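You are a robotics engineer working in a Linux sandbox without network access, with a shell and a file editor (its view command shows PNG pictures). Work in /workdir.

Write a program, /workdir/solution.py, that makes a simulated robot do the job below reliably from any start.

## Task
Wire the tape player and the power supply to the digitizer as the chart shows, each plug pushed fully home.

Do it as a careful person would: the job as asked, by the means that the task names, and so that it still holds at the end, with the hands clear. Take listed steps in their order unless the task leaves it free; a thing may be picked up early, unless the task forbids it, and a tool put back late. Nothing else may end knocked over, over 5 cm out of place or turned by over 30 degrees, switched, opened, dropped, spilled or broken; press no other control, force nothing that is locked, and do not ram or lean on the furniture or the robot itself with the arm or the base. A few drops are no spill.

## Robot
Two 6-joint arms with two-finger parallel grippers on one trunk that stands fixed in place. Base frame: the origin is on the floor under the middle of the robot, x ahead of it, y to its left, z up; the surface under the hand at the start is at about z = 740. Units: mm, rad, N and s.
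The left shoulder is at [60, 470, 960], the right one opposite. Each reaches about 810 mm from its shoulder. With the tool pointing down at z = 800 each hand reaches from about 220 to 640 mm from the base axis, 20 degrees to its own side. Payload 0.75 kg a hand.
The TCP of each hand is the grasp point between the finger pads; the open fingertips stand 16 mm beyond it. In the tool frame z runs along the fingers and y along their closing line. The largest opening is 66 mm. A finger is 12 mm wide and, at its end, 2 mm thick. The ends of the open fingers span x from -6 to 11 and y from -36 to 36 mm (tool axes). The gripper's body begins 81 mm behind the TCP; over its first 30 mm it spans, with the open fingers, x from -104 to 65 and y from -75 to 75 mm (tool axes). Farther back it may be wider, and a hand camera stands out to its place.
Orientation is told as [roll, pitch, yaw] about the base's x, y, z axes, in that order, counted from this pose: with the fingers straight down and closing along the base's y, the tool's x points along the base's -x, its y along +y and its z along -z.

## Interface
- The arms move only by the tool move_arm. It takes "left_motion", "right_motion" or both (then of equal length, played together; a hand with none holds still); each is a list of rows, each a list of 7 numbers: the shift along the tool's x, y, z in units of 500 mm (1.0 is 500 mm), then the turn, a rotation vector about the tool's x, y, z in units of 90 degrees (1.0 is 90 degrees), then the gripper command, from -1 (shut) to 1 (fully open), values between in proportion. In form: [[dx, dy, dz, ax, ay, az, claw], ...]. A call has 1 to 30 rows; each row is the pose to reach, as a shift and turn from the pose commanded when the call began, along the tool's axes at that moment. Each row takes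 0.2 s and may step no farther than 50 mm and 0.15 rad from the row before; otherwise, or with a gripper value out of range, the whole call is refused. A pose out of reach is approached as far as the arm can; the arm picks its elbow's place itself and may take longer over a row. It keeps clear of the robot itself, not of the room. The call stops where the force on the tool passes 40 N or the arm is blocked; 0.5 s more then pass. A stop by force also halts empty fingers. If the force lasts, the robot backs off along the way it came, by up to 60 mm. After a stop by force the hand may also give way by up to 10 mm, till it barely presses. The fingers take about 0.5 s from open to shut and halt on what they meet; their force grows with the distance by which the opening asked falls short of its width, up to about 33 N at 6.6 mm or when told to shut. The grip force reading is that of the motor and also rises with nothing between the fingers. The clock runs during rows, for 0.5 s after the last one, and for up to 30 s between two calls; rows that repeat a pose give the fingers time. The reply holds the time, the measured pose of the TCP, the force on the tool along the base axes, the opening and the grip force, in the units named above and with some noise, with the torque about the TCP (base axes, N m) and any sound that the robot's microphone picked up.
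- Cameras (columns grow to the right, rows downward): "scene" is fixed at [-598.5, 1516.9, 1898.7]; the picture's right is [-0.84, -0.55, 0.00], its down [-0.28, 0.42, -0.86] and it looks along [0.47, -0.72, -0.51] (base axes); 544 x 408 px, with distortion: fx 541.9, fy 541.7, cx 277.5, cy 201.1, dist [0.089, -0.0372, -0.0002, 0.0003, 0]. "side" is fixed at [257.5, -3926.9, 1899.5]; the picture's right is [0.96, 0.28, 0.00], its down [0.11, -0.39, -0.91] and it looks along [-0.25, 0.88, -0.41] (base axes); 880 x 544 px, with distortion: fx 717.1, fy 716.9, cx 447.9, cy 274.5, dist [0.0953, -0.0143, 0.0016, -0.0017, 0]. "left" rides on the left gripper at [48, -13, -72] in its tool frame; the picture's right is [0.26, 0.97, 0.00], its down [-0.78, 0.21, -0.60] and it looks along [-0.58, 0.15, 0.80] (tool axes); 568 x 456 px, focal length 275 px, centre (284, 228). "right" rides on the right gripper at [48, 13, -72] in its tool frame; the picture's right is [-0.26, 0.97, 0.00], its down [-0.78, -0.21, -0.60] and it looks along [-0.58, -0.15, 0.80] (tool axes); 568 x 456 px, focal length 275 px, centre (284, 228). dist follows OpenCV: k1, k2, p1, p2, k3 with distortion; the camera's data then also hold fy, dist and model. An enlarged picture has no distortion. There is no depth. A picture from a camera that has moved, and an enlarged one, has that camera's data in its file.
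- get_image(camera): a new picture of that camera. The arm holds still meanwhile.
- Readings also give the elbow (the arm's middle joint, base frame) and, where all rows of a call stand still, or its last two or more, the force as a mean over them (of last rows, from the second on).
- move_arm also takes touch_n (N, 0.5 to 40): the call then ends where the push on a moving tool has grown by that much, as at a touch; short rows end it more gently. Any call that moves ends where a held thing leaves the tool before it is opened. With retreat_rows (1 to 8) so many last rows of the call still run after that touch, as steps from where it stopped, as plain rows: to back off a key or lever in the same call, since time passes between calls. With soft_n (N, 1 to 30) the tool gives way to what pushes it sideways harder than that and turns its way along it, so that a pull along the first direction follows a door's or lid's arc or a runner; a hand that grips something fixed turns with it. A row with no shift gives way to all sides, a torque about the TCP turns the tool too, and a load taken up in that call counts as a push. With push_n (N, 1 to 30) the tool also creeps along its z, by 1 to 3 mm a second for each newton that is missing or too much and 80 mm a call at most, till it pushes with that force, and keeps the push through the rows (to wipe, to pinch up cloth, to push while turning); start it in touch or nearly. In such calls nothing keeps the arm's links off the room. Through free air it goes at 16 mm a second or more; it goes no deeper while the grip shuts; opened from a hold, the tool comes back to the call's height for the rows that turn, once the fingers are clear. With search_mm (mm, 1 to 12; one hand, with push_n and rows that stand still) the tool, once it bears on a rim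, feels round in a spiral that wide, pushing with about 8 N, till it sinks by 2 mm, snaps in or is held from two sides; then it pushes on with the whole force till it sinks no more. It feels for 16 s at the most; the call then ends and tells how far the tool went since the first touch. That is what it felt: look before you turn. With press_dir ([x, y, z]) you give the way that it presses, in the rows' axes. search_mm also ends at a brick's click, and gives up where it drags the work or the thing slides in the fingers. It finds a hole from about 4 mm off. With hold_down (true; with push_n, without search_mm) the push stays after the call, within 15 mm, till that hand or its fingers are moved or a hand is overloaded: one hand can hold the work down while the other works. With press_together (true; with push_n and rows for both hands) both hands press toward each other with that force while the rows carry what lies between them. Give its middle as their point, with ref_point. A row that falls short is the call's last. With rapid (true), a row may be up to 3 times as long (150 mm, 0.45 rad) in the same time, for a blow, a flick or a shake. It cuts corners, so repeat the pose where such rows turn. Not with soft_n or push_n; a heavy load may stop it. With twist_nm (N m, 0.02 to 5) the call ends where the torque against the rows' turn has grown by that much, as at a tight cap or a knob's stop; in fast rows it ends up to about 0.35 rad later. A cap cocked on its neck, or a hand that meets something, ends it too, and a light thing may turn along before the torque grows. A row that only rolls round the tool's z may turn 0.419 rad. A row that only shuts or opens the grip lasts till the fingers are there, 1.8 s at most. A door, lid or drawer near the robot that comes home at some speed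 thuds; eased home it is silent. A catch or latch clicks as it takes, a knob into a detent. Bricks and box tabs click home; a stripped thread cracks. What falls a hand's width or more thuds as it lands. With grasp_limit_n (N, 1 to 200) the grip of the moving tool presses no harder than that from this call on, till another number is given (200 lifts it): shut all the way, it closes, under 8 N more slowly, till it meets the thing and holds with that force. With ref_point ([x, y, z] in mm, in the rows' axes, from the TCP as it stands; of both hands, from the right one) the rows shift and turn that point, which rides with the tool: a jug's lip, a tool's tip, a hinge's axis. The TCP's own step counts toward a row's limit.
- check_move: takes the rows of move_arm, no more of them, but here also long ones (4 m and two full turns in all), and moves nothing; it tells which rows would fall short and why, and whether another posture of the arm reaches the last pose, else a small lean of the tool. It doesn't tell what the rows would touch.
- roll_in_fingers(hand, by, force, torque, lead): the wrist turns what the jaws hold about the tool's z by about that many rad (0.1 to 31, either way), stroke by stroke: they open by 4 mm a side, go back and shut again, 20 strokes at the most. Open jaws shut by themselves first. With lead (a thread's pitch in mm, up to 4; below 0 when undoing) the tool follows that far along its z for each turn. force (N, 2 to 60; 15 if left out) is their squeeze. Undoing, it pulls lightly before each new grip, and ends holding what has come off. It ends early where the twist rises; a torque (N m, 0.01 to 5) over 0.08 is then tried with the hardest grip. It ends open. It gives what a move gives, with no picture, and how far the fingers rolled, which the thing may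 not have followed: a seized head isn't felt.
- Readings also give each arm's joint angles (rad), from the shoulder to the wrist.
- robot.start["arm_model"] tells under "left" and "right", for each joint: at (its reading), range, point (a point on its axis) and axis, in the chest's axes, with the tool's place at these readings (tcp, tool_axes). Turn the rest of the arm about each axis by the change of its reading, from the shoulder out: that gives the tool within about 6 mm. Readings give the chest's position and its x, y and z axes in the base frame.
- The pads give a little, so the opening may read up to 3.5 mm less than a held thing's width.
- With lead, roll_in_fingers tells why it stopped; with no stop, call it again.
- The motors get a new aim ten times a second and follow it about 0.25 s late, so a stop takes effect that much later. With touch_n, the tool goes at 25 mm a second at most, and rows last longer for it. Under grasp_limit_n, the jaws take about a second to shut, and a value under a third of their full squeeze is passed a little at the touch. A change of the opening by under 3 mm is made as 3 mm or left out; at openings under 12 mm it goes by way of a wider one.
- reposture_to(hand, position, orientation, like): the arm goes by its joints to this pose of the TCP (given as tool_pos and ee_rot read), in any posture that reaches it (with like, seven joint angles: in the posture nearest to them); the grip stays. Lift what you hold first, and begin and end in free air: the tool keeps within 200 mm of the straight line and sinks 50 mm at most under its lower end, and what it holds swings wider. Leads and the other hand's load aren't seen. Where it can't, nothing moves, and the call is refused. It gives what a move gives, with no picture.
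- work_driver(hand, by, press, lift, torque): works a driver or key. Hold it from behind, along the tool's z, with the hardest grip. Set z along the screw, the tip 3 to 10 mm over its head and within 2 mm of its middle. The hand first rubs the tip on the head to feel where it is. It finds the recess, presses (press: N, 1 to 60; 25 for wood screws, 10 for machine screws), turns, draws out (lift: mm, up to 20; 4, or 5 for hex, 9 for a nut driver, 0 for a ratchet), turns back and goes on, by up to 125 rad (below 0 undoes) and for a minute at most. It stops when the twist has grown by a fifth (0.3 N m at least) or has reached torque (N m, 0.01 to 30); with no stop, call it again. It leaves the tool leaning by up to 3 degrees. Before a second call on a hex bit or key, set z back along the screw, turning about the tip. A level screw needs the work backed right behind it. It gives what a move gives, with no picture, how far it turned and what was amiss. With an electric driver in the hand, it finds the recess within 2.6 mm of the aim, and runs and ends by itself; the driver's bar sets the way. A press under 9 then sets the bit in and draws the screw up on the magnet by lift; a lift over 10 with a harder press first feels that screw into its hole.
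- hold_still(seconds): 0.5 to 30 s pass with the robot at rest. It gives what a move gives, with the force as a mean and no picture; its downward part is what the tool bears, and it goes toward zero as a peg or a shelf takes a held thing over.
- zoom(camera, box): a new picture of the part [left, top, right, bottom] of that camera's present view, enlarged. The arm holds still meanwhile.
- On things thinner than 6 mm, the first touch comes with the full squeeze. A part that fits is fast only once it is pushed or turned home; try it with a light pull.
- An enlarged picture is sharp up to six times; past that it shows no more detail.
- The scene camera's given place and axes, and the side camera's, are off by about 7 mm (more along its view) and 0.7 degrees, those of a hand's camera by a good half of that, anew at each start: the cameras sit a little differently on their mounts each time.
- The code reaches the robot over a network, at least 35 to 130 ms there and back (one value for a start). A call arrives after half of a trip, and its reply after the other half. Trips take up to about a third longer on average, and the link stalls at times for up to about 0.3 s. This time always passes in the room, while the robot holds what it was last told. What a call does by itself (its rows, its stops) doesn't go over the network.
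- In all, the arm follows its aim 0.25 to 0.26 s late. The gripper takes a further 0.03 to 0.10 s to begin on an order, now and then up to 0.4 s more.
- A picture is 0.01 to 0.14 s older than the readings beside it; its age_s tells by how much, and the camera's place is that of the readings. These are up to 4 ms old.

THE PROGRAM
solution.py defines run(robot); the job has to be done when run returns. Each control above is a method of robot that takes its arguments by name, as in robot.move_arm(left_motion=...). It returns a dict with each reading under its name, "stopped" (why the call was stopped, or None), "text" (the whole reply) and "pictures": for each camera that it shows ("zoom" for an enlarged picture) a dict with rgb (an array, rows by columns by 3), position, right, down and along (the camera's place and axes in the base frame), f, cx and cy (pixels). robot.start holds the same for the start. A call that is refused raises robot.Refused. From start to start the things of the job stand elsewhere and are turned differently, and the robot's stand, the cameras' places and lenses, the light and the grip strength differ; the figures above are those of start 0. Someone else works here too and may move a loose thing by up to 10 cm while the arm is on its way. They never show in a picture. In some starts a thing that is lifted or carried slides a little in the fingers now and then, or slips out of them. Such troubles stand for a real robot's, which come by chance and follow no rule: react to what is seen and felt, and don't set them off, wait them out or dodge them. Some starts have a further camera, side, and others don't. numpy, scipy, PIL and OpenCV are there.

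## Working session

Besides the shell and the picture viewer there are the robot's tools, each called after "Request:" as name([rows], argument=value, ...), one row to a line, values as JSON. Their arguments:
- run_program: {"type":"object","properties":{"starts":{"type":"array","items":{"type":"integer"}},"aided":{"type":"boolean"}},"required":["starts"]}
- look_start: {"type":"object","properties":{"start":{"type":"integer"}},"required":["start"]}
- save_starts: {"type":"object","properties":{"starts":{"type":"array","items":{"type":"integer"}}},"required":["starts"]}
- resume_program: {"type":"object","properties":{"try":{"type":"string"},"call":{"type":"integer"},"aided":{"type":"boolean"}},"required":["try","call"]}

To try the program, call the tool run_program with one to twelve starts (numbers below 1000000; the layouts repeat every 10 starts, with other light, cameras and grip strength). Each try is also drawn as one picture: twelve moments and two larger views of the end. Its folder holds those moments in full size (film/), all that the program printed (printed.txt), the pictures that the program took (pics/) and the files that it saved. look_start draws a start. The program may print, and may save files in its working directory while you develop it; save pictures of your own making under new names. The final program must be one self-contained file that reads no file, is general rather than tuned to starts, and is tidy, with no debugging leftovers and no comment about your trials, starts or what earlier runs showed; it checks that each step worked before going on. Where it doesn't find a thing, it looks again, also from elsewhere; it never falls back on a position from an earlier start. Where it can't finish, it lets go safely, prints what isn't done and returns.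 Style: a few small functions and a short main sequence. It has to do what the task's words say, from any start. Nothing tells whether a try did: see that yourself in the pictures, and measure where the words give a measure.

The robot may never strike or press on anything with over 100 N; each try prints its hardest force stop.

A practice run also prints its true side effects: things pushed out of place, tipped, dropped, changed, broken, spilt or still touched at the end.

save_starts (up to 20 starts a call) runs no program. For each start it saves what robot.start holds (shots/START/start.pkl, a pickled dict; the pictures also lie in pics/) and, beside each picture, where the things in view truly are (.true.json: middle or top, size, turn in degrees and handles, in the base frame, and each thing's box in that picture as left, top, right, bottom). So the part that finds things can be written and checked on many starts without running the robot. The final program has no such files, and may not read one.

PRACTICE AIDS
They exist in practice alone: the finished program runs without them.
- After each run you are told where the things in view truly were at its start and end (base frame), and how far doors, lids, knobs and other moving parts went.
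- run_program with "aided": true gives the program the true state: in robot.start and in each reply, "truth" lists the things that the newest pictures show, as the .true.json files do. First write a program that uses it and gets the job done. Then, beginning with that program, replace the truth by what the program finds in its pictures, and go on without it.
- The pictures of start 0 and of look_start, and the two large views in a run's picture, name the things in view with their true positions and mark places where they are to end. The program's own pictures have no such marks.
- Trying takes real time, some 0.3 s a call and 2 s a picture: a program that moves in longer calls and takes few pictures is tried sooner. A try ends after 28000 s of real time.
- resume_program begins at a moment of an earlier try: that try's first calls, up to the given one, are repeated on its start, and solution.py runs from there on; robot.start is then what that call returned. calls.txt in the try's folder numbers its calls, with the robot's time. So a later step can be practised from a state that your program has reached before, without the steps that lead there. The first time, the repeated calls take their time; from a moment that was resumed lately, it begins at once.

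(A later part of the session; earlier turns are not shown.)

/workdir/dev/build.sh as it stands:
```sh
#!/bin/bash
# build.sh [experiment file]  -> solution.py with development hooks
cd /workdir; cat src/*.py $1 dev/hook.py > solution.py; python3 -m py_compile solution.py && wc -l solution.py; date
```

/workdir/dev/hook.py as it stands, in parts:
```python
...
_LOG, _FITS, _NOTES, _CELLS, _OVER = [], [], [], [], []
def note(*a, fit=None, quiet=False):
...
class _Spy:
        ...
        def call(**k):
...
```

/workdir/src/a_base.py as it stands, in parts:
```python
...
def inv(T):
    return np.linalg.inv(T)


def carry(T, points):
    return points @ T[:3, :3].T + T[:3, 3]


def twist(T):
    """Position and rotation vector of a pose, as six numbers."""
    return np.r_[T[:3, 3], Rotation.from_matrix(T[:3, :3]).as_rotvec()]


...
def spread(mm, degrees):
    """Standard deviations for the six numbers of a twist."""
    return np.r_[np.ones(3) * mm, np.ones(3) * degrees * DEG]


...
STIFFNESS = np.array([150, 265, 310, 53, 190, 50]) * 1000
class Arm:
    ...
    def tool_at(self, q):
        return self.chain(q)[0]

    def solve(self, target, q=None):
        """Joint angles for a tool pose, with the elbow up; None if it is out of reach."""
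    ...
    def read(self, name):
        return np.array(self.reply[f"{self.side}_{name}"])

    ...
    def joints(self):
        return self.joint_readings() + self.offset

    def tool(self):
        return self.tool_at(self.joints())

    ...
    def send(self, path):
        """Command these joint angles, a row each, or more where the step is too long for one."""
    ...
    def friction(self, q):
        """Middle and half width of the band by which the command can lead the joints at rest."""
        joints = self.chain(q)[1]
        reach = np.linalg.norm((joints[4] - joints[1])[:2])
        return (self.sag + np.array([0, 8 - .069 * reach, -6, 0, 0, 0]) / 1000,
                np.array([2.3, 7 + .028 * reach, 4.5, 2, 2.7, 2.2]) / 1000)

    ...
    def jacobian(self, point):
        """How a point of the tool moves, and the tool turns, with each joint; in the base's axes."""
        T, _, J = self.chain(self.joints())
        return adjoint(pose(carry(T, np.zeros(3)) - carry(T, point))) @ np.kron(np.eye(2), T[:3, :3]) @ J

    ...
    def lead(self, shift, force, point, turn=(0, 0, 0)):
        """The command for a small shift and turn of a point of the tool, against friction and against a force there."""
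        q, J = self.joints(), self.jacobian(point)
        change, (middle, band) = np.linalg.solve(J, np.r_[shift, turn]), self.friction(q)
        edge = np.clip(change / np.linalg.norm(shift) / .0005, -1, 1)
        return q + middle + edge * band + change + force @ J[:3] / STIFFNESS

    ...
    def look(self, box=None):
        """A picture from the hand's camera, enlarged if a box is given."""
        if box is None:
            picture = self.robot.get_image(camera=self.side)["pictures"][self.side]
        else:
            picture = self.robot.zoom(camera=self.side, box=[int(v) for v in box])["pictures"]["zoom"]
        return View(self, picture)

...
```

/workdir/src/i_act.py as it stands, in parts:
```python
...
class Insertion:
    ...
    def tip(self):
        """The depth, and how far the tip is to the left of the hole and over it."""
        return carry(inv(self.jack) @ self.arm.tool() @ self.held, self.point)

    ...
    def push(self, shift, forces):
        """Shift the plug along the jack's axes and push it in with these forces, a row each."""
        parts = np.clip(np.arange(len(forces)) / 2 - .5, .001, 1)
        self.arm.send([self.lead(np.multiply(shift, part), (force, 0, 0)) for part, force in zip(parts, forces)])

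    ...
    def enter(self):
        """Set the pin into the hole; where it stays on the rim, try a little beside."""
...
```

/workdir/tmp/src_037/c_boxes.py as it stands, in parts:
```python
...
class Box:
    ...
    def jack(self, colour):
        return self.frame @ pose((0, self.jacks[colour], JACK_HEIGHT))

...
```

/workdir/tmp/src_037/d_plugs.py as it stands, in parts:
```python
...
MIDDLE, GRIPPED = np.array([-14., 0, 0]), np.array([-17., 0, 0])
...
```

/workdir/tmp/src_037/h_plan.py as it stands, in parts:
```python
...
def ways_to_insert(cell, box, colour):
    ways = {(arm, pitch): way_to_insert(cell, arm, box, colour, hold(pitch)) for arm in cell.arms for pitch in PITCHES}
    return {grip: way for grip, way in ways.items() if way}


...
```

```bash
cd /workdir; cat > dev/st4.py <<'E'
"st4.py RUNPREFIX: per stroke the slide events F/z:depth(angle) and the end"
import sys,re,glob
num=lambda s:[float(x) for x in re.findall(r'-?\d+\.?\d*(?:e-?\d+)?',s)]
for d in sorted(glob.glob(f'runs/{sys.argv[1]}_*')):
    T=open(d+'/notes.txt').read(); job=''
    for m in re.finditer(r'\[(\d+)\] (JOB|AGAIN|push|steady)(.*(?:\n   .*)*)',T):
        k,r=m[2],m[3]
        if k in('JOB','AGAIN'): job=f"{r.split()[0][0]}{'t' if 'tape' in r else 's' if 'supply' in r else 'd'}{'L' if 'left' in r else 'R'}"
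        elif k=='steady': job+='H'
        else:
            L=r.split('\n'); o=f"{d[-2:]} {job} {'+' if 'True' in L[0] else '-'}"; seen=None; at=0
            for l in L[1:]:
                v=num(l)
                if 'SEEN' in l:
                    seen=v[7:]
                    if seen[5]>at+1.3: at=seen[5]; o+=f" {v[0]:.0f}/{v[2]:.0f}:{seen[0]}({seen[4]:.0f})"
            o+=f" | F{v[0]:.0f} z{v[2]:.0f} R{v[6]:.0f} d{seen[0]} a{seen[4]} s{seen[5]:.0f} n{len(L)-1}" if seen else ''
            print(o)
E
python3 dev/st4.py 040
```

```text
18 ydR - 11/0:10.0(-0) 15/-5:9.8(1) 22/-10:10.2(3) 22/-12:9.5(3) 22/-12:11.9(12) | F21 z-14 R13 d11.9 a11.6 s9 n44
28 ydR + 12/-2:8.9(-0) | F11 z-7 R13 d14.7 a0.5 s1 n17
28 ydR - 11/-0:10.8(-1) 10/-3:10.4(-2) | F10 z-3 R9 d10.4 a-2.3 s16 n14
28 ydR - 8/0:8.5(-1) 15/-8:9.3(4) 17/-10:9.0(4) 18/-13:8.7(5) 17/-14:9.1(4) 21/-14:9.6(6) | F21 z-14 R21 d9.6 a5.5 s16 n32
28 ydR - 9/-2:9.7(-1) 13/-7:9.6(1) 17/-10:9.4(3) 18/-12:9.5(4) 21/-16:10.6(6) 23/-16:10.9(6) | F23 z-16 R23 d11.3 a6.4 s13 n45
30 bdR + 9/2:5.1(1) | F12 z-3 R15 d6.2 a0.9 s2 n15
30 bdR + 12/0:6.3(0) | F12 z-2 R16 d6.3 a0.4 s3 n12
30 bdR + | F12 z-0 R16 d8.5 a-0.4 s1 n13
30 bdR - 12/0:6.3(0) 11/-5:6.6(0) 13/-8:5.9(5) 14/-10:5.0(20) | F12 z-12 R3 d4.7 a19.8 s10 n45
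31 bdR + 10/0:6.1(1) | F13 z-5 R18 d7.9 a1.1 s6 n13
31 bdR + 12/-1:6.6(-1) 14/-4:9.0(-1) 13/-6:9.5(-1) | F13 z-6 R2 d9.5 a-0.9 s14 n21
31 bdR + 9/-0:7.0(-1) 14/-8:8.5(0) | F12 z-11 R2 d10.1 a0.9 s7 n19
31 bdR + 9/-0:4.6(0) 12/-5:7.8(1) | F14 z-8 R19 d8.8 a1.3 s5 n20
32 ydR - 10/-0:10.0(-2) 12/-6:9.7(1) 11/-8:9.5(3) | F17 z-10 R20 d9.6 a3.4 s6 n45
32 ydR - 9/1:9.1(-0) 12/-2:9.6(-1) 12/-4:9.8(0) | F12 z-4 R12 d9.8 a0.4 s17 n16
32 ydR - 9/0:8.1(-2) 14/-8:8.2(2) 18/-13:8.7(3) 19/-13:9.0(4) 20/-14:9.1(4) | F19 z-14 R17 d13.5 a5.1 s15 n33
33 bdL + 10/-1:4.9(-1) 13/-6:4.8(-0) 12/-9:4.2(2) 14/-11:9.1(17) | F15 z-14 R21 d9.9 a16.4 s10 n33
34 ydL - 14/-0:9.9(-1) 19/-5:9.7(3) 22/-8:9.2(3) | F23 z-10 R25 d9.5 a3.7 s5 n28
34 ydL - 8/5:7.9(-1) 9/3:8.8(-1) 10/0:9.6(-1) 13/-2:9.6(-0) 12/-5:9.9(-0) 13/-7:10.1(2) 14/-9:10.1(3) 17/-9:10.3(4) | F17 z-9 R29 d10.3 a3.5 s15 n35
38 ydR - 10/1:8.6(-0) 9/-4:9.1(-0) 17/-7:9.0(1) | F17 z-7 R9 d9.0 a1.1 s20 n22
38 ydR - 8/0:8.6(-1) 7/-2:8.6(-1) 11/-5:9.6(-1) 10/-8:10.0(-0) | F16 z-10 R17 d9.9 a3.7 s16 n22
38 ydR - 10/-0:8.7(-0) 18/-8:8.9(2) 17/-11:8.8(3) 23/-13:8.8(3) | F23 z-14 R23 d8.8 a3.1 s10 n30
38 ydR - 8/-0:8.7(-0) 12/-5:9.1(-0) 11/-8:9.0(-0) 18/-10:9.3(2) 17/-13:9.2(1) | F17 z-13 R15 d9.2 a1.4 s24 n24
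39 bdR - 12/-0:5.7(-0) 15/-5:5.8(11) 16/-8:5.9(14) 16/-10:0.8(50) 16/-10:0.8(50) 16/-10:1.0(50) | F16 z-10 R22 d1.0 a50.4 s15 n37
48 bdR + 12/0:7.1(-0) | F11 z-5 R9 d7.1 a-0.0 s2 n12
48 bdR + 11/0:7.9(0) | F12 z-2 R12 d7.9 a0.5 s1 n14
48 bdR + | F13 z0 R9 d7.5 a0.2 s0 n10
48 bdR - 11/-2:5.8(-0) 12/-6:5.5(1) 11/-9:6.7(2) 14/-12:5.2(20) 14/-14:1.3(36) | F14 z-14 R8 d1.3 a35.5 s16 n24
58 bdR + 8/2:7.3(1) | F13 z-2 R14 d7.3 a0.8 s2 n14
58 bdR + | F13 z-2 R14 d7.9 a-0.8 s0 n13
58 bdR + | F11 z-2 R9 d7.2 a0.1 s-0 n12
58 bdR + 9/0:8.0(2) | F14 z-5 R12 d8.4 a1.7 s4 n14
t8 ydR - 9/-0:9.3(0) 17/-5:9.0(2) 16/-8:8.9(2) 23/-10:9.3(3) 22/-13:9.2(3) | F22 z-13 R18 d9.2 a3.0 s21 n34
t8 ydR - 6/0:8.1(-1) 5/-2:8.3(-2) 9/-4:8.7(-2) 8/-7:9.0(0) 13/-10:8.3(1) | F13 z-10 R10 d8.3 a1.1 s17 n18
t8 ydR - 10/-1:9.4(0) 16/-9:9.2(3) 21/-11:9.3(3) 21/-14:9.6(4) | F23 z-15 R22 d9.5 a3.8 s13 n37
t8 ydR - 10/-1:8.8(-0) 15/-6:8.6(2) 18/-9:8.7(3) 21/-11:9.3(4) | F23 z-14 R23 d9.1 a3.8 s10 n35
```

```bash
cd /workdir && cat > tmp/e23.py <<'E'

_LIMIT = 570
def colours_due(cell):
    return {"yellow": ways_to_insert(cell, cell.digitizer, "yellow")}

def lead2(ins, shift, force, scale):
    arm, axes = ins.arm, ins.jack[:3, :3]
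    q, J = arm.joints(), arm.jacobian(carry(ins.held, GRIPPED))
    change, (middle, band) = np.linalg.solve(J, np.r_[axes @ shift, 0, 0, 0]), arm.friction(q)
    edge = np.clip(change / np.linalg.norm(shift) / scale, -1, 1)
    return q + middle + edge * band + change + (axes @ force) @ J[:3] / STIFFNESS

def rapid(arm, path):
    units = np.r_[[500] * 3, [np.pi / 2] * 3]
    start, aims = inv(arm.tool_at(arm.aim)), np.array(path) - arm.offset
    rows = [[*twist(start @ arm.tool_at(q)) / units, -1] for q in aims]
    arm.call(arm.robot.move_arm, aims[-1], rapid=True, **{f"{arm.side}_motion": np.array(rows).tolist()})

def variant(ins, k):
    arm, S = ins.arm, .003
    if k == 0:
        for firmer in range(3):
            if ins.tip()[0] > 7: break
            ins.push((2.5, 0, 0), [0, 0, 5 + firmer, 5 + firmer, 5 + firmer]); ins.look()
        F = [(2, 0), (4, 1), (7, 2), (12, 2), (16, 2), (16, 2), (6, 1), (4, 0), (4, 0)]
        parts = np.clip(np.arange(9) / 2 - .5, .001, 1)
        return [lead2(ins, np.array([2, 0, -.8]) * p, (f, 0, -l), .0005) for p, (f, l) in zip(parts, F)]
    if k == 1:
        return [lead2(ins, (s, 0, 0), (f, 0, 0), S) for s, f in ((3, 3), (6, 9), (9, 15), (9, 15), (9, 5), (9, 3))]
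    end = [lead2(ins, (12, 0, 0), (3, 0, 0), S)] * 3
    if k == 2: return [lead2(ins, (70, 0, 0), (8, 0, 0), S)] + end
    if k == 3: return [lead2(ins, (105, 0, 0), (8, 0, 0), S), lead2(ins, (-10, 0, 0), (0, 0, 0), 1)] + end
    if k == 4: return [lead2(ins, (70, 0, -5), (8, 0, 0), S)] + end

def draw_out(self):
    for pull in (5, 9, 13, 17):
        self.push((-self.tip()[0] / 2 - 3, 0, 0), [0, -pull, -pull, -pull, 0, 0])
        if self.look() and not self.inside:
            return True
    return False

def drag_back(ins, home):
    for _ in range(2):
        s = (inv(home) @ ins.jack)[:3, 3]
        if s[0] < 6 or not ins.inside: return
        back = (inv(ins.jack) @ home)[:3, 3] * min(1, 20 / s[0]); turn = np.clip(twist(inv(ins.jack) @ home)[5], -.05, .05)
        path = [ins.lead((0, 0, 2), (4, 0, 4)), ins.lead((0, 0, 3), (1, 0, 6))]
        path += [ins.lead(back * p + (0, 0, 3), (-4, 0, 6), (0, 0, turn * p)) for p in (.2, .5, .8, 1, 1)]
        path += [ins.lead(back + (0, 0, -1), (0, 0, 0), (0, 0, turn))] * 2
        j = ins.jack
        ins.arm.send(path)
        seen = ins.look()
        note("BACK", back[:2], "seen", seen, ins.tip(), "box", (twist(inv(j) @ ins.jack) / spread(1, 1))[[0, 1, 2, 5]])

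def push_home(cell, ins):
    arm, home = ins.arm, ins.jack
    order = np.random.default_rng(int(cell.robot.start["left_tool_pos"][1] * 10)).permutation(5)
    for k in list(order) * 3:
        path = variant(ins, k)
        j, d0, heard, t0 = ins.jack, ins.tip(), len(arm.heard), arm.tool()
        a0 = np.degrees((inv(ins.jack) @ arm.tool() @ ins.held)[1:3, 0])
        try: rapid(arm, path)
        except Trouble as t: note("stopped", k, t); break
        moved_by = (arm.tool() - t0)[:3, 3] @ j[:3, :3]
        seen = ins.look()
        note("TAP", k, "snap" in arm.heard[heard:], "pop" in arm.heard[heard:], "from", d0, a0, "hand", moved_by, "seen", seen, ins.tip(), "box", (twist(inv(j) @ ins.jack) / spread(1, 1))[[0, 1, 5]])
        if not seen: break
        drag_back(ins, home)
        if not ((not ins.inside or draw_out(ins)) and ins.enter()):
            note("no reentry"); break
    _OVER.append(1)
    return True
E
dev/build.sh tmp/e23.py
```

```text
1986 solution.py
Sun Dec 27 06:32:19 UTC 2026
```

Request:
run_program(starts=[8,18,28,38,48,58,68,78,88], aided=true)

```text
start 8: the program ran to its end; ended at 256 s after 162 calls; force stops 0; side effects: vt yellow lead b is still touched; picture: runs/041_start8/film.png
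truly, at the start (base frame, mm): yellow lead middle [447.0, -150.0, 743.0]; yellow plug middle [570.0, 25.0, 746.0], turned -35.0 degrees; yellow plug middle [323.0, -325.0, 746.0], turned 144.0 degrees; white lead middle [449.0, 35.0, 744.0]; white plug middle [588.0, 235.0, 746.0], turned -36.0 degrees; white plug middle [300.0, -156.0, 746.0], turned 136.0 degrees; red lead middle [409.0, -26.0, 743.0]; red plug middle [588.0, 179.0, 746.0], turned 157.0 degrees; red plug middle [205.0, -219.0, 746.0], turned -40.0 degrees; black lead middle [384.0, -175.0, 743.0]; black plug middle [508.0, -29.0, 746.0], turned 137.0 degrees; black plug middle [260.0, -321.0, 746.0], turned 129.0 degrees; digitizer middle [492.0, -325.0, 777.0], turned -141.0 degrees; power supply middle [349.0, -464.0, 777.0], turned -134.0 degrees; wiring chart middle [573.0, -569.0, 882.0], turned -134.0 degrees
truly, at the end (base frame, mm): yellow lead middle [446.0, -91.0, 761.0]; yellow plug middle [569.0, 27.0, 747.0], turned -41.0 degrees; yellow plug middle [501.0, -201.0, 796.0], turned -116.0 degrees; white lead middle [448.0, 36.0, 744.0]; white plug middle [589.0, 235.0, 747.0], turned -28.0 degrees; white plug middle [301.0, -157.0, 747.0], turned 114.0 degrees; red lead middle [409.0, -26.0, 743.0]; red plug middle [588.0, 179.0, 746.0], turned 157.0 degrees; red plug middle [205.0, -219.0, 747.0], turned -35.0 degrees; black lead middle [383.0, -174.0, 744.0]; black plug middle [505.0, -26.0, 747.0], turned -41.0 degrees; black plug middle [258.0, -319.0, 747.0], turned 139.0 degrees; digitizer middle [497.0, -344.0, 777.0], turned -144.0 degrees; tape player middle [771.0, -120.0, 785.0], turned -139.0 degrees; power supply middle [349.0, -464.0, 777.0], turned -134.0 degrees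; wiring chart middle [573.0, -569.0, 882.0], turned -134.0 degrees
cut short

start 18: the program ran to its end; ended at 245 s after 162 calls; force stops 0; side effects: vt yellow lead b is still touched; picture: runs/041_start18/film.png
truly, at the start (base frame, mm): yellow lead middle [447.0, -150.0, 743.0]; yellow plug middle [570.0, 25.0, 746.0], turned -35.0 degrees; yellow plug middle [323.0, -325.0, 746.0], turned 144.0 degrees; white lead middle [449.0, 35.0, 744.0]; white plug middle [588.0, 235.0, 746.0], turned -36.0 degrees; white plug middle [300.0, -156.0, 746.0], turned 136.0 degrees; red lead middle [409.0, -26.0, 743.0]; red plug middle [588.0, 179.0, 746.0], turned 157.0 degrees; red plug middle [205.0, -219.0, 746.0], turned -40.0 degrees; black lead middle [384.0, -175.0, 743.0]; black plug middle [508.0, -29.0, 746.0], turned 137.0 degrees; black plug middle [260.0, -321.0, 746.0], turned 129.0 degrees; digitizer middle [492.0, -325.0, 777.0], turned -141.0 degrees; power supply middle [349.0, -464.0, 777.0], turned -134.0 degrees; wiring chart middle [573.0, -569.0, 882.0], turned -134.0 degrees
truly, at the end (base frame, mm): yellow lead middle [433.0, -101.0, 757.0]; yellow plug middle [561.0, 10.0, 747.0], turned -49.0 degrees; yellow plug middle [487.0, -216.0, 786.0], turned -121.0 degrees; white lead middle [449.0, 35.0, 744.0]; white plug middle [589.0, 235.0, 747.0], turned -33.0 degrees; white plug middle [301.0, -157.0, 747.0], turned 135.0 degrees; red lead middle [409.0, -26.0, 743.0]; red plug middle [588.0, 179.0, 746.0], turned 157.0 degrees; red plug middle [205.0, -219.0, 746.0], turned -40.0 degrees; black lead middle [381.0, -172.0, 743.0]; black plug middle [505.0, -25.0, 747.0], turned -38.0 degrees; black plug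 middle [259.0, -320.0, 747.0], turned 142.0 degrees; digitizer middle [495.0, -334.0, 777.0], turned -135.0 degrees; power supply middle [348.0, -465.0, 777.0], turned -135.0 degrees; tape player middle [771.0, -120.0, 785.0], turned -139.0 degrees; wiring chart middle [573.0, -569.0, 882.0], turned -134.0 degrees
cut short

start 28: the program ran to its end; ended at 250 s after 160 calls; force stops 0; side effects: vt yellow lead b is still touched; picture: runs/041_start28/film.png
truly, at the start (base frame, mm): yellow lead middle [447.0, -150.0, 743.0]; yellow plug middle [570.0, 25.0, 746.0], turned -35.0 degrees; yellow plug middle [323.0, -325.0, 746.0], turned 144.0 degrees; white lead middle [449.0, 35.0, 744.0]; white plug middle [588.0, 235.0, 746.0], turned -36.0 degrees; white plug middle [300.0, -156.0, 746.0], turned 136.0 degrees; red lead middle [409.0, -26.0, 743.0]; red plug middle [588.0, 179.0, 746.0], turned 157.0 degrees; red plug middle [205.0, -219.0, 746.0], turned -40.0 degrees; black lead middle [384.0, -175.0, 743.0]; black plug middle [508.0, -29.0, 746.0], turned 137.0 degrees; black plug middle [260.0, -321.0, 746.0], turned 129.0 degrees; digitizer middle [492.0, -325.0, 777.0], turned -141.0 degrees; power supply middle [349.0, -464.0, 777.0], turned -134.0 degrees
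truly, at the end (base frame, mm): yellow lead middle [441.0, -90.0, 756.0]; yellow plug middle [570.0, 27.0, 747.0], turned -42.0 degrees; yellow plug middle [482.0, -209.0, 785.0], turned -146.0 degrees; white lead middle [448.0, 36.0, 744.0]; white plug middle [588.0, 235.0, 747.0], turned -36.0 degrees; white plug middle [300.0, -157.0, 746.0], turned 139.0 degrees; red lead middle [409.0, -26.0, 743.0]; red plug middle [588.0, 179.0, 746.0], turned 157.0 degrees; red plug middle [205.0, -219.0, 746.0], turned -40.0 degrees; black lead middle [383.0, -174.0, 743.0]; black plug middle [506.0, -27.0, 747.0], turned -40.0 degrees; black plug middle [259.0, -320.0, 747.0], turned 139.0 degrees; digitizer middle [489.0, -325.0, 777.0], turned -134.0 degrees; power supply middle [348.0, -464.0, 777.0], turned -134.0 degrees; tape player middle [771.0, -120.0, 785.0], turned -139.0 degrees; wiring chart middle [573.0, -569.0, 882.0], turned -134.0 degrees
cut short

start 38: the program ran to its end; ended at 356 s after 267 calls; force stops 0; side effects: vt yellow lead b is still touched; picture: runs/041_start38/film.png
truly, at the start (base frame, mm): yellow lead middle [447.0, -150.0, 743.0]; yellow plug middle [570.0, 25.0, 746.0], turned -35.0 degrees; yellow plug middle [323.0, -325.0, 746.0], turned 144.0 degrees; white lead middle [449.0, 35.0, 744.0]; white plug middle [588.0, 235.0, 746.0], turned -36.0 degrees; white plug middle [300.0, -156.0, 746.0], turned 136.0 degrees; red lead middle [409.0, -26.0, 743.0]; red plug middle [588.0, 179.0, 746.0], turned 157.0 degrees; red plug middle [205.0, -219.0, 746.0], turned -40.0 degrees; black lead middle [384.0, -175.0, 743.0]; black plug middle [508.0, -29.0, 746.0], turned 137.0 degrees; black plug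 middle [260.0, -321.0, 746.0], turned 129.0 degrees; digitizer middle [492.0, -325.0, 777.0], turned -141.0 degrees; power supply middle [349.0, -464.0, 777.0], turned -134.0 degrees; wiring chart middle [573.0, -569.0, 882.0], turned -134.0 degrees
truly, at the end (base frame, mm): yellow lead middle [458.0, -122.0, 755.0]; yellow plug middle [570.0, 27.0, 747.0], turned -47.0 degrees; yellow plug middle [505.0, -256.0, 785.0], turned -139.0 degrees; white lead middle [449.0, 36.0, 744.0]; white plug middle [588.0, 235.0, 746.0], turned -36.0 degrees; white plug middle [300.0, -157.0, 746.0], turned 139.0 degrees; red lead middle [409.0, -26.0, 743.0]; red plug middle [588.0, 179.0, 746.0], turned 157.0 degrees; red plug middle [205.0, -219.0, 747.0], turned -33.0 degrees; black lead middle [381.0, -171.0, 743.0]; black plug middle [507.0, -27.0, 747.0], turned -39.0 degrees; black plug middle [260.0, -320.0, 747.0], turned 138.0 degrees; digitizer middle [508.0, -371.0, 777.0], turned -135.0 degrees; power supply middle [347.0, -467.0, 777.0], turned -138.0 degrees; tape player middle [771.0, -120.0, 785.0], turned -139.0 degrees; wiring chart middle [579.0, -585.0, 882.0], turned -139.0 degrees
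cut short

start 48: the program ran to its end; ended at 204 s after 117 calls; force stops 0; side effects: vt yellow lead b is still touched; picture: runs/041_start48/film.png
truly, at the start (base frame, mm): yellow lead middle [447.0, -150.0, 743.0]; yellow plug middle [570.0, 25.0, 746.0], turned -35.0 degrees; yellow plug middle [323.0, -325.0, 746.0], turned 144.0 degrees; white lead middle [449.0, 35.0, 744.0]; white plug middle [588.0, 236.0, 746.0], turned -36.0 degrees; white plug middle [300.0, -156.0, 746.0], turned 136.0 degrees; red lead middle [409.0, -26.0, 743.0]; red plug middle [588.0, 180.0, 746.0], turned 157.0 degrees; red plug middle [206.0, -219.0, 746.0], turned -40.0 degrees; black lead middle [384.0, -175.0, 743.0]; black plug middle [508.0, -29.0, 746.0], turned 137.0 degrees; black plug middle [260.0, -321.0, 746.0], turned 129.0 degrees; digitizer middle [492.0, -324.0, 777.0], turned -141.0 degrees; power supply middle [349.0, -464.0, 777.0], turned -134.0 degrees
truly, at the end (base frame, mm): yellow lead middle [442.0, -108.0, 758.0]; yellow plug middle [558.0, 13.0, 747.0], turned -41.0 degrees; yellow plug middle [506.0, -218.0, 787.0], turned -126.0 degrees; white lead middle [449.0, 36.0, 744.0]; white plug middle [588.0, 236.0, 746.0], turned -36.0 degrees; white plug middle [300.0, -157.0, 746.0], turned 138.0 degrees; red lead middle [409.0, -26.0, 743.0]; red plug middle [588.0, 180.0, 746.0], turned 157.0 degrees; red plug middle [206.0, -219.0, 746.0], turned -40.0 degrees; black lead middle [381.0, -172.0, 743.0]; black plug middle [507.0, -28.0, 747.0], turned -40.0 degrees; black plug middle [259.0, -321.0, 747.0], turned 141.0 degrees; digitizer middle [503.0, -346.0, 777.0], turned -145.0 degrees; tape player middle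 [771.0, -120.0, 785.0], turned -139.0 degrees; power supply middle [349.0, -464.0, 777.0], turned -134.0 degrees; wiring chart middle [573.0, -569.0, 882.0], turned -134.0 degrees
cut short

start 58: the program ran to its end; ended at 310 s after 207 calls; force stops 0; side effects: vt yellow lead b is still touched; picture: runs/041_start58/film.png
truly, at the start (base frame, mm): yellow lead middle [447.0, -150.0, 743.0]; yellow plug middle [570.0, 25.0, 746.0], turned -35.0 degrees; yellow plug middle [323.0, -325.0, 746.0], turned 144.0 degrees; white lead middle [449.0, 35.0, 744.0]; white plug middle [588.0, 236.0, 746.0], turned -36.0 degrees; white plug middle [300.0, -156.0, 746.0], turned 136.0 degrees; red lead middle [409.0, -26.0, 743.0]; red plug middle [588.0, 180.0, 746.0], turned 157.0 degrees; red plug middle [206.0, -219.0, 746.0], turned -40.0 degrees; black lead middle [384.0, -175.0, 743.0]; black plug middle [508.0, -29.0, 746.0], turned 137.0 degrees; black plug middle [260.0, -321.0, 746.0], turned 129.0 degrees; digitizer middle [492.0, -324.0, 777.0], turned -141.0 degrees; power supply middle [349.0, -464.0, 777.0], turned -134.0 degrees
truly, at the end (base frame, mm): yellow lead middle [468.0, -122.0, 757.0]; yellow plug middle [572.0, 29.0, 747.0], turned -46.0 degrees; yellow plug middle [530.0, -265.0, 792.0], turned -130.0 degrees; white lead middle [448.0, 36.0, 744.0]; white plug middle [588.0, 235.0, 747.0], turned -36.0 degrees; white plug middle [300.0, -157.0, 746.0], turned 139.0 degrees; red lead middle [409.0, -26.0, 743.0]; red plug middle [588.0, 180.0, 747.0], turned 154.0 degrees; red plug middle [205.0, -218.0, 747.0], turned -32.0 degrees; black lead middle [376.0, -166.0, 743.0]; black plug middle [506.0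, -26.0, 747.0], turned -45.0 degrees; black plug middle [261.0, -319.0, 747.0], turned 142.0 degrees; digitizer middle [519.0, -387.0, 777.0], turned -147.0 degrees; power supply middle [347.0, -466.0, 777.0], turned -137.0 degrees; tape player middle [771.0, -120.0, 785.0], turned -139.0 degrees; wiring chart middle [576.0, -578.0, 882.0], turned -137.0 degrees
cut short

start 68: the program ran to its end; ended at 444 s after 363 calls; force stops 0; side effects: vt yellow lead b is still touched; picture: runs/041_start68/film.png
truly, at the start (base frame, mm): yellow lead middle [447.0, -150.0, 743.0]; yellow plug middle [570.0, 25.0, 746.0], turned -35.0 degrees; yellow plug middle [323.0, -325.0, 746.0], turned 144.0 degrees; white lead middle [449.0, 35.0, 744.0]; white plug middle [588.0, 235.0, 746.0], turned -36.0 degrees; white plug middle [300.0, -156.0, 746.0], turned 136.0 degrees; red lead middle [409.0, -26.0, 743.0]; red plug middle [588.0, 179.0, 746.0], turned 157.0 degrees; red plug middle [205.0, -219.0, 746.0], turned -40.0 degrees; black lead middle [384.0, -175.0, 743.0]; black plug middle [508.0, -29.0, 746.0], turned 137.0 degrees; black plug middle [260.0, -321.0, 746.0], turned 129.0 degrees; digitizer middle [492.0, -325.0, 777.0], turned -141.0 degrees; power supply middle [349.0, -464.0, 777.0], turned -134.0 degrees; wiring chart middle [573.0, -569.0, 882.0], turned -134.0 degrees
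truly, at the end (base frame, mm): yellow lead middle [506.0, -154.0, 755.0]; yellow plug middle [574.0, 32.0, 747.0], turned -37.0 degrees; yellow plug middle [563.0, -333.0, 785.0], turned 32.0 degrees; white lead middle [448.0, 36.0, 744.0]; white plug middle [589.0, 235.0, 747.0], turned -31.0 degrees; white plug middle [301.0, -157.0, 747.0], turned 128.0 degrees; red lead middle [409.0, -26.0, 743.0]; red plug middle [588.0, 179.0, 746.0], turned 157.0 degrees; red plug middle [205.0, -219.0, 747.0], turned -36.0 degrees; black lead middle [377.0, -167.0, 743.0]; black plug middle [506.0, -27.0, 747.0], turned -43.0 degrees; black plug middle [261.0, -319.0, 747.0], turned 139.0 degrees; digitizer middle [543.0, -450.0, 777.0], turned -151.0 degrees; power supply middle [343.0, -471.0, 777.0], turned -143.0 degrees; wiring chart middle [581.0, -623.0, 882.0], turned -149.0 degrees; tape player middle [771.0, -120.0, 785.0], turned -139.0 degrees
cut short

start 78: the program ran to its end; ended at 253 s after 143 calls; force stops 0; side effects: vt yellow lead b is still touched; picture: runs/041_start78/film.png
truly, at the start (base frame, mm): yellow lead middle [447.0, -150.0, 743.0]; yellow plug middle [570.0, 25.0, 746.0], turned -35.0 degrees; yellow plug middle [323.0, -325.0, 746.0], turned 144.0 degrees; white lead middle [449.0, 35.0, 744.0]; white plug middle [588.0, 235.0, 746.0], turned -36.0 degrees; white plug middle [300.0, -156.0, 746.0], turned 136.0 degrees; red lead middle [409.0, -26.0, 743.0]; red plug middle [588.0, 179.0, 746.0], turned 157.0 degrees; red plug middle [205.0, -219.0, 746.0], turned -40.0 degrees; black lead middle [384.0, -175.0, 743.0]; black plug middle [508.0, -29.0, 746.0], turned 137.0 degrees; black plug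 middle [260.0, -321.0, 746.0], turned 129.0 degrees; digitizer middle [492.0, -325.0, 777.0], turned -141.0 degrees; power supply middle [349.0, -464.0, 777.0], turned -134.0 degrees
truly, at the end (base frame, mm): yellow lead middle [441.0, -107.0, 758.0]; yellow plug middle [559.0, 11.0, 747.0], turned -43.0 degrees; yellow plug middle [505.0, -218.0, 789.0], turned -119.0 degrees; white lead middle [449.0, 36.0, 744.0]; white plug middle [588.0, 235.0, 746.0], turned -36.0 degrees; white plug middle [300.0, -157.0, 747.0], turned 138.0 degrees; red lead middle [409.0, -26.0, 743.0]; red plug middle [588.0, 179.0, 746.0], turned 158.0 degrees; red plug middle [205.0, -219.0, 746.0], turned -41.0 degrees; black lead middle [381.0, -172.0, 743.0]; black plug middle [507.0, -28.0, 747.0], turned -40.0 degrees; black plug middle [259.0, -321.0, 747.0], turned 141.0 degrees; digitizer middle [502.0, -351.0, 777.0], turned -146.0 degrees; tape player middle [771.0, -120.0, 785.0], turned -139.0 degrees; power supply middle [349.0, -464.0, 777.0], turned -134.0 degrees; wiring chart middle [573.0, -569.0, 882.0], turned -134.0 degrees
cut short

start 88: the program ran to its end; ended at 325 s after 239 calls; force stops 0; side effects: vt yellow lead b is still touched; picture: runs/041_start88/film.png
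truly, at the start (base frame, mm): yellow lead middle [447.0, -150.0, 743.0]; yellow plug middle [570.0, 25.0, 746.0], turned -35.0 degrees; yellow plug middle [323.0, -325.0, 746.0], turned 144.0 degrees; white lead middle [449.0, 35.0, 744.0]; white plug middle [588.0, 235.0, 746.0], turned -36.0 degrees; white plug middle [300.0, -156.0, 746.0], turned 136.0 degrees; red lead middle [409.0, -26.0, 743.0]; red plug middle [588.0, 179.0, 746.0], turned 157.0 degrees; red plug middle [205.0, -219.0, 746.0], turned -40.0 degrees; black lead middle [384.0, -175.0, 743.0]; black plug middle [508.0, -29.0, 746.0], turned 137.0 degrees; black plug middle [260.0, -321.0, 746.0], turned 129.0 degrees; power supply middle [349.0, -464.0, 777.0], turned -134.0 degrees; digitizer middle [492.0, -325.0, 777.0], turned -141.0 degrees; wiring chart middle [573.0, -569.0, 882.0], turned -134.0 degrees
truly, at the end (base frame, mm): yellow lead middle [471.0, -128.0, 757.0]; yellow plug middle [569.0, 27.0, 747.0], turned -47.0 degrees; yellow plug middle [535.0, -270.0, 791.0], turned -133.0 degrees; white lead middle [448.0, 36.0, 744.0]; white plug middle [588.0, 235.0, 746.0], turned -36.0 degrees; white plug middle [300.0, -157.0, 747.0], turned 139.0 degrees; red lead middle [409.0, -26.0, 743.0]; red plug middle [588.0, 179.0, 746.0], turned 157.0 degrees; red plug middle [205.0, -219.0, 746.0], turned -39.0 degrees; black lead middle [384.0, -174.0, 743.0]; black plug middle [507.0, -28.0, 747.0], turned -38.0 degrees; black plug middle [260.0, -321.0, 747.0], turned 137.0 degrees; digitizer middle [533.0, -410.0, 777.0], turned -146.0 degrees; power supply middle [347.0, -466.0, 777.0], turned -137.0 degrees; tape player middle [771.0, -120.0, 785.0], turned -139.0 degrees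; wiring chart middle [578.0, -588.0, 882.0], turned -140.0 degrees
cut short
```

```bash
cd /workdir; python3 - <<'E'
import glob,re
num=lambda s:[float(x) for x in re.findall(r'-?\d+\.?\d*(?:e-?\d+)?',s)]
for d in sorted(glob.glob('runs/041_*')):
    o=d[-2:]+':'
    for l in open(d+'/notes.txt'):
        if ' TAP ' in l:
            v=num(l)[1:]; w=l.split()
            o+=f" V{v[0]:.0f}{'+' if w[3]=='True' else '-'}{'POP' if w[4]=='True' else ''}[h{v[6]:.0f},{v[7]:.0f},{v[8]:.0f} d{v[9]:.0f} s{v[12]:.0f}]"+('?' if 'seen False' in l else '')
        elif ' BACK ' in l:
            v=num(l)[1:]; o+=f" b({v[0]:.0f}:d{v[2]:.0f},{v[5]:.0f})"+('?' if 'seen False' in l else '')
        elif 'reentry' in l or 'stopped' in l: o+=' '+l.strip()[:30]
    print(o)
E
```

```text
18: V4-[h23,-2,1 d10 s16] b(-16:d-7,-2) V1-[h18,1,-0 d10 s17] b(-20:d-10,-3) V0-[h12,2,-0 d10 s10] b(-20:d-10,-3) V3-[h21,-5,2 d8 s16] b(-20:d8,-10) b(-20:d8,-17) [162] no reentry
28: V4-[h21,-3,0 d10 s16] b(-16:d-9,-1) V2-[h24,-5,0 d9 s19] b(-20:d-12,-2) V0+[h10,1,-0 d14 s4] b(-20:d12,-10) b(-20:d12,-12) [160] no reentry
38: V2-[h22,-1,-1 d9 s15] b(-15:d-9,-1) V3-[h14,-2,0 d7 s9] b(-20:d-16,0) V1-[h20,2,1 d9 s15] b(-20:d-12,-3) V0-[h10,2,-0 d10 s8] b(-20:d-11,-1) V4+[h17,-0,1 d13 s8] b(-20:d12,-12) b(-20:d11,-10) V2-[h20,-0,1 d0 s24] V3-[h10,-4,-0 d8 s6] b(-20:d-13,-2) V1-[h15,1,0 d10 s11] b(-20:d-11,-2) V0-[h9,2,-0 d11 s8] b(-20:d-10,-1) V4-[h16,1,-0 d10 s9] b(-20:d-13,-1) V2+[h23,-1,0 d15 s11] b(-20:d14,-10) b(-20:d13,-11) [267] no reentry
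48: V4-[h18,2,2 d22 s0]?
58: V4-[h21,0,-1 d11 s14] b(-14:d-5,-2) V2-[h25,-3,-0 d9 s19] b(-20:d-10,-2) V0-[h12,1,-0 d10 s10] b(-20:d-12,-0) V1-[h20,1,-0 d10 s15] b(-20:d-10,-2) V3-[h17,-2,1 d7 s17] b(-20:d-15,-0) V4-[h18,0,2 d11 s12] b(-20:d-11,0)? b(-20:d-34,0)? [207] no reentry
68: V0+[h7,0,-1 d14 s0] V3-[h18,-2,2 d4 s18] b(-17:d-18,2) V1-[h19,-0,0 d8 s16] b(-20:d-14,-1) V4-[h18,2,1 d10 s12] b(-20:d-10,-2) V2-[h13,1,2 d9 s11] b(-20:d-11,-3) V0-[h9,2,-0 d9 s8] b(-20:d-11,-3) V3-[h10,-6,1 d8 s5] b(-20:d-11,-4) V1-[h13,1,0 d10 s11] b(-20:d-12,-0) V4-[h18,-2,0 d9 s13] b(-20:d-12,-2) V2+[h15,0,1 d14 s9] b(-20:d12,-11) b(-20:d7,-19) V0-[h12,0,-1 d6 s11] b(-20:d-14,-2) V3-[h20,0,2 d6 s22] b(-20:d-15,-4) V1-[h15,1,0 d9 s9] b(-20:d-14,-1) V4-[h20,-2,1 d9 s14] b(-20:d-14,-0) V2-[h26,-2,1 d7 s22] b(-20:d-14,-2)
78: V3-[h17,2,3 d22 s0]?
t8: V0-[h2,0,-2 d8 s1] V1-[h23,0,1 d9 s21] b(-20:d-10,-4) V4-[h15,-1,2 d10 s12] b(-20:d-14,-0)? b(-20:d-37,-0)? [162] no reentry
88: V2-[h22,-3,1 d10 s14] b(-14:d10,-12) V0-[h13,-0,-1 d10 s11] b(-11:d-5,0) V1-[h26,-2,1 d9 s20] b(-20:d-13,-2) V4-[h16,0,2 d10 s8] b(-20:d-9,-5) V3-[h12,-2,1 d10 s5] b(-20:d-13,0) V2-[h19,2,1 d9 s12] b(-20:d-12,-2) V0-[h11,2,-0 d10 s8] b(-20:d-13,-0) V1-[h15,2,0 d12 s7] b(-20:d11,-11) b(-20:d-6,-5) V4-[h19,-1,-1 d9 s11] b(-20:d-13,-1) V3-[h20,4,6 d24 s0]?
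```

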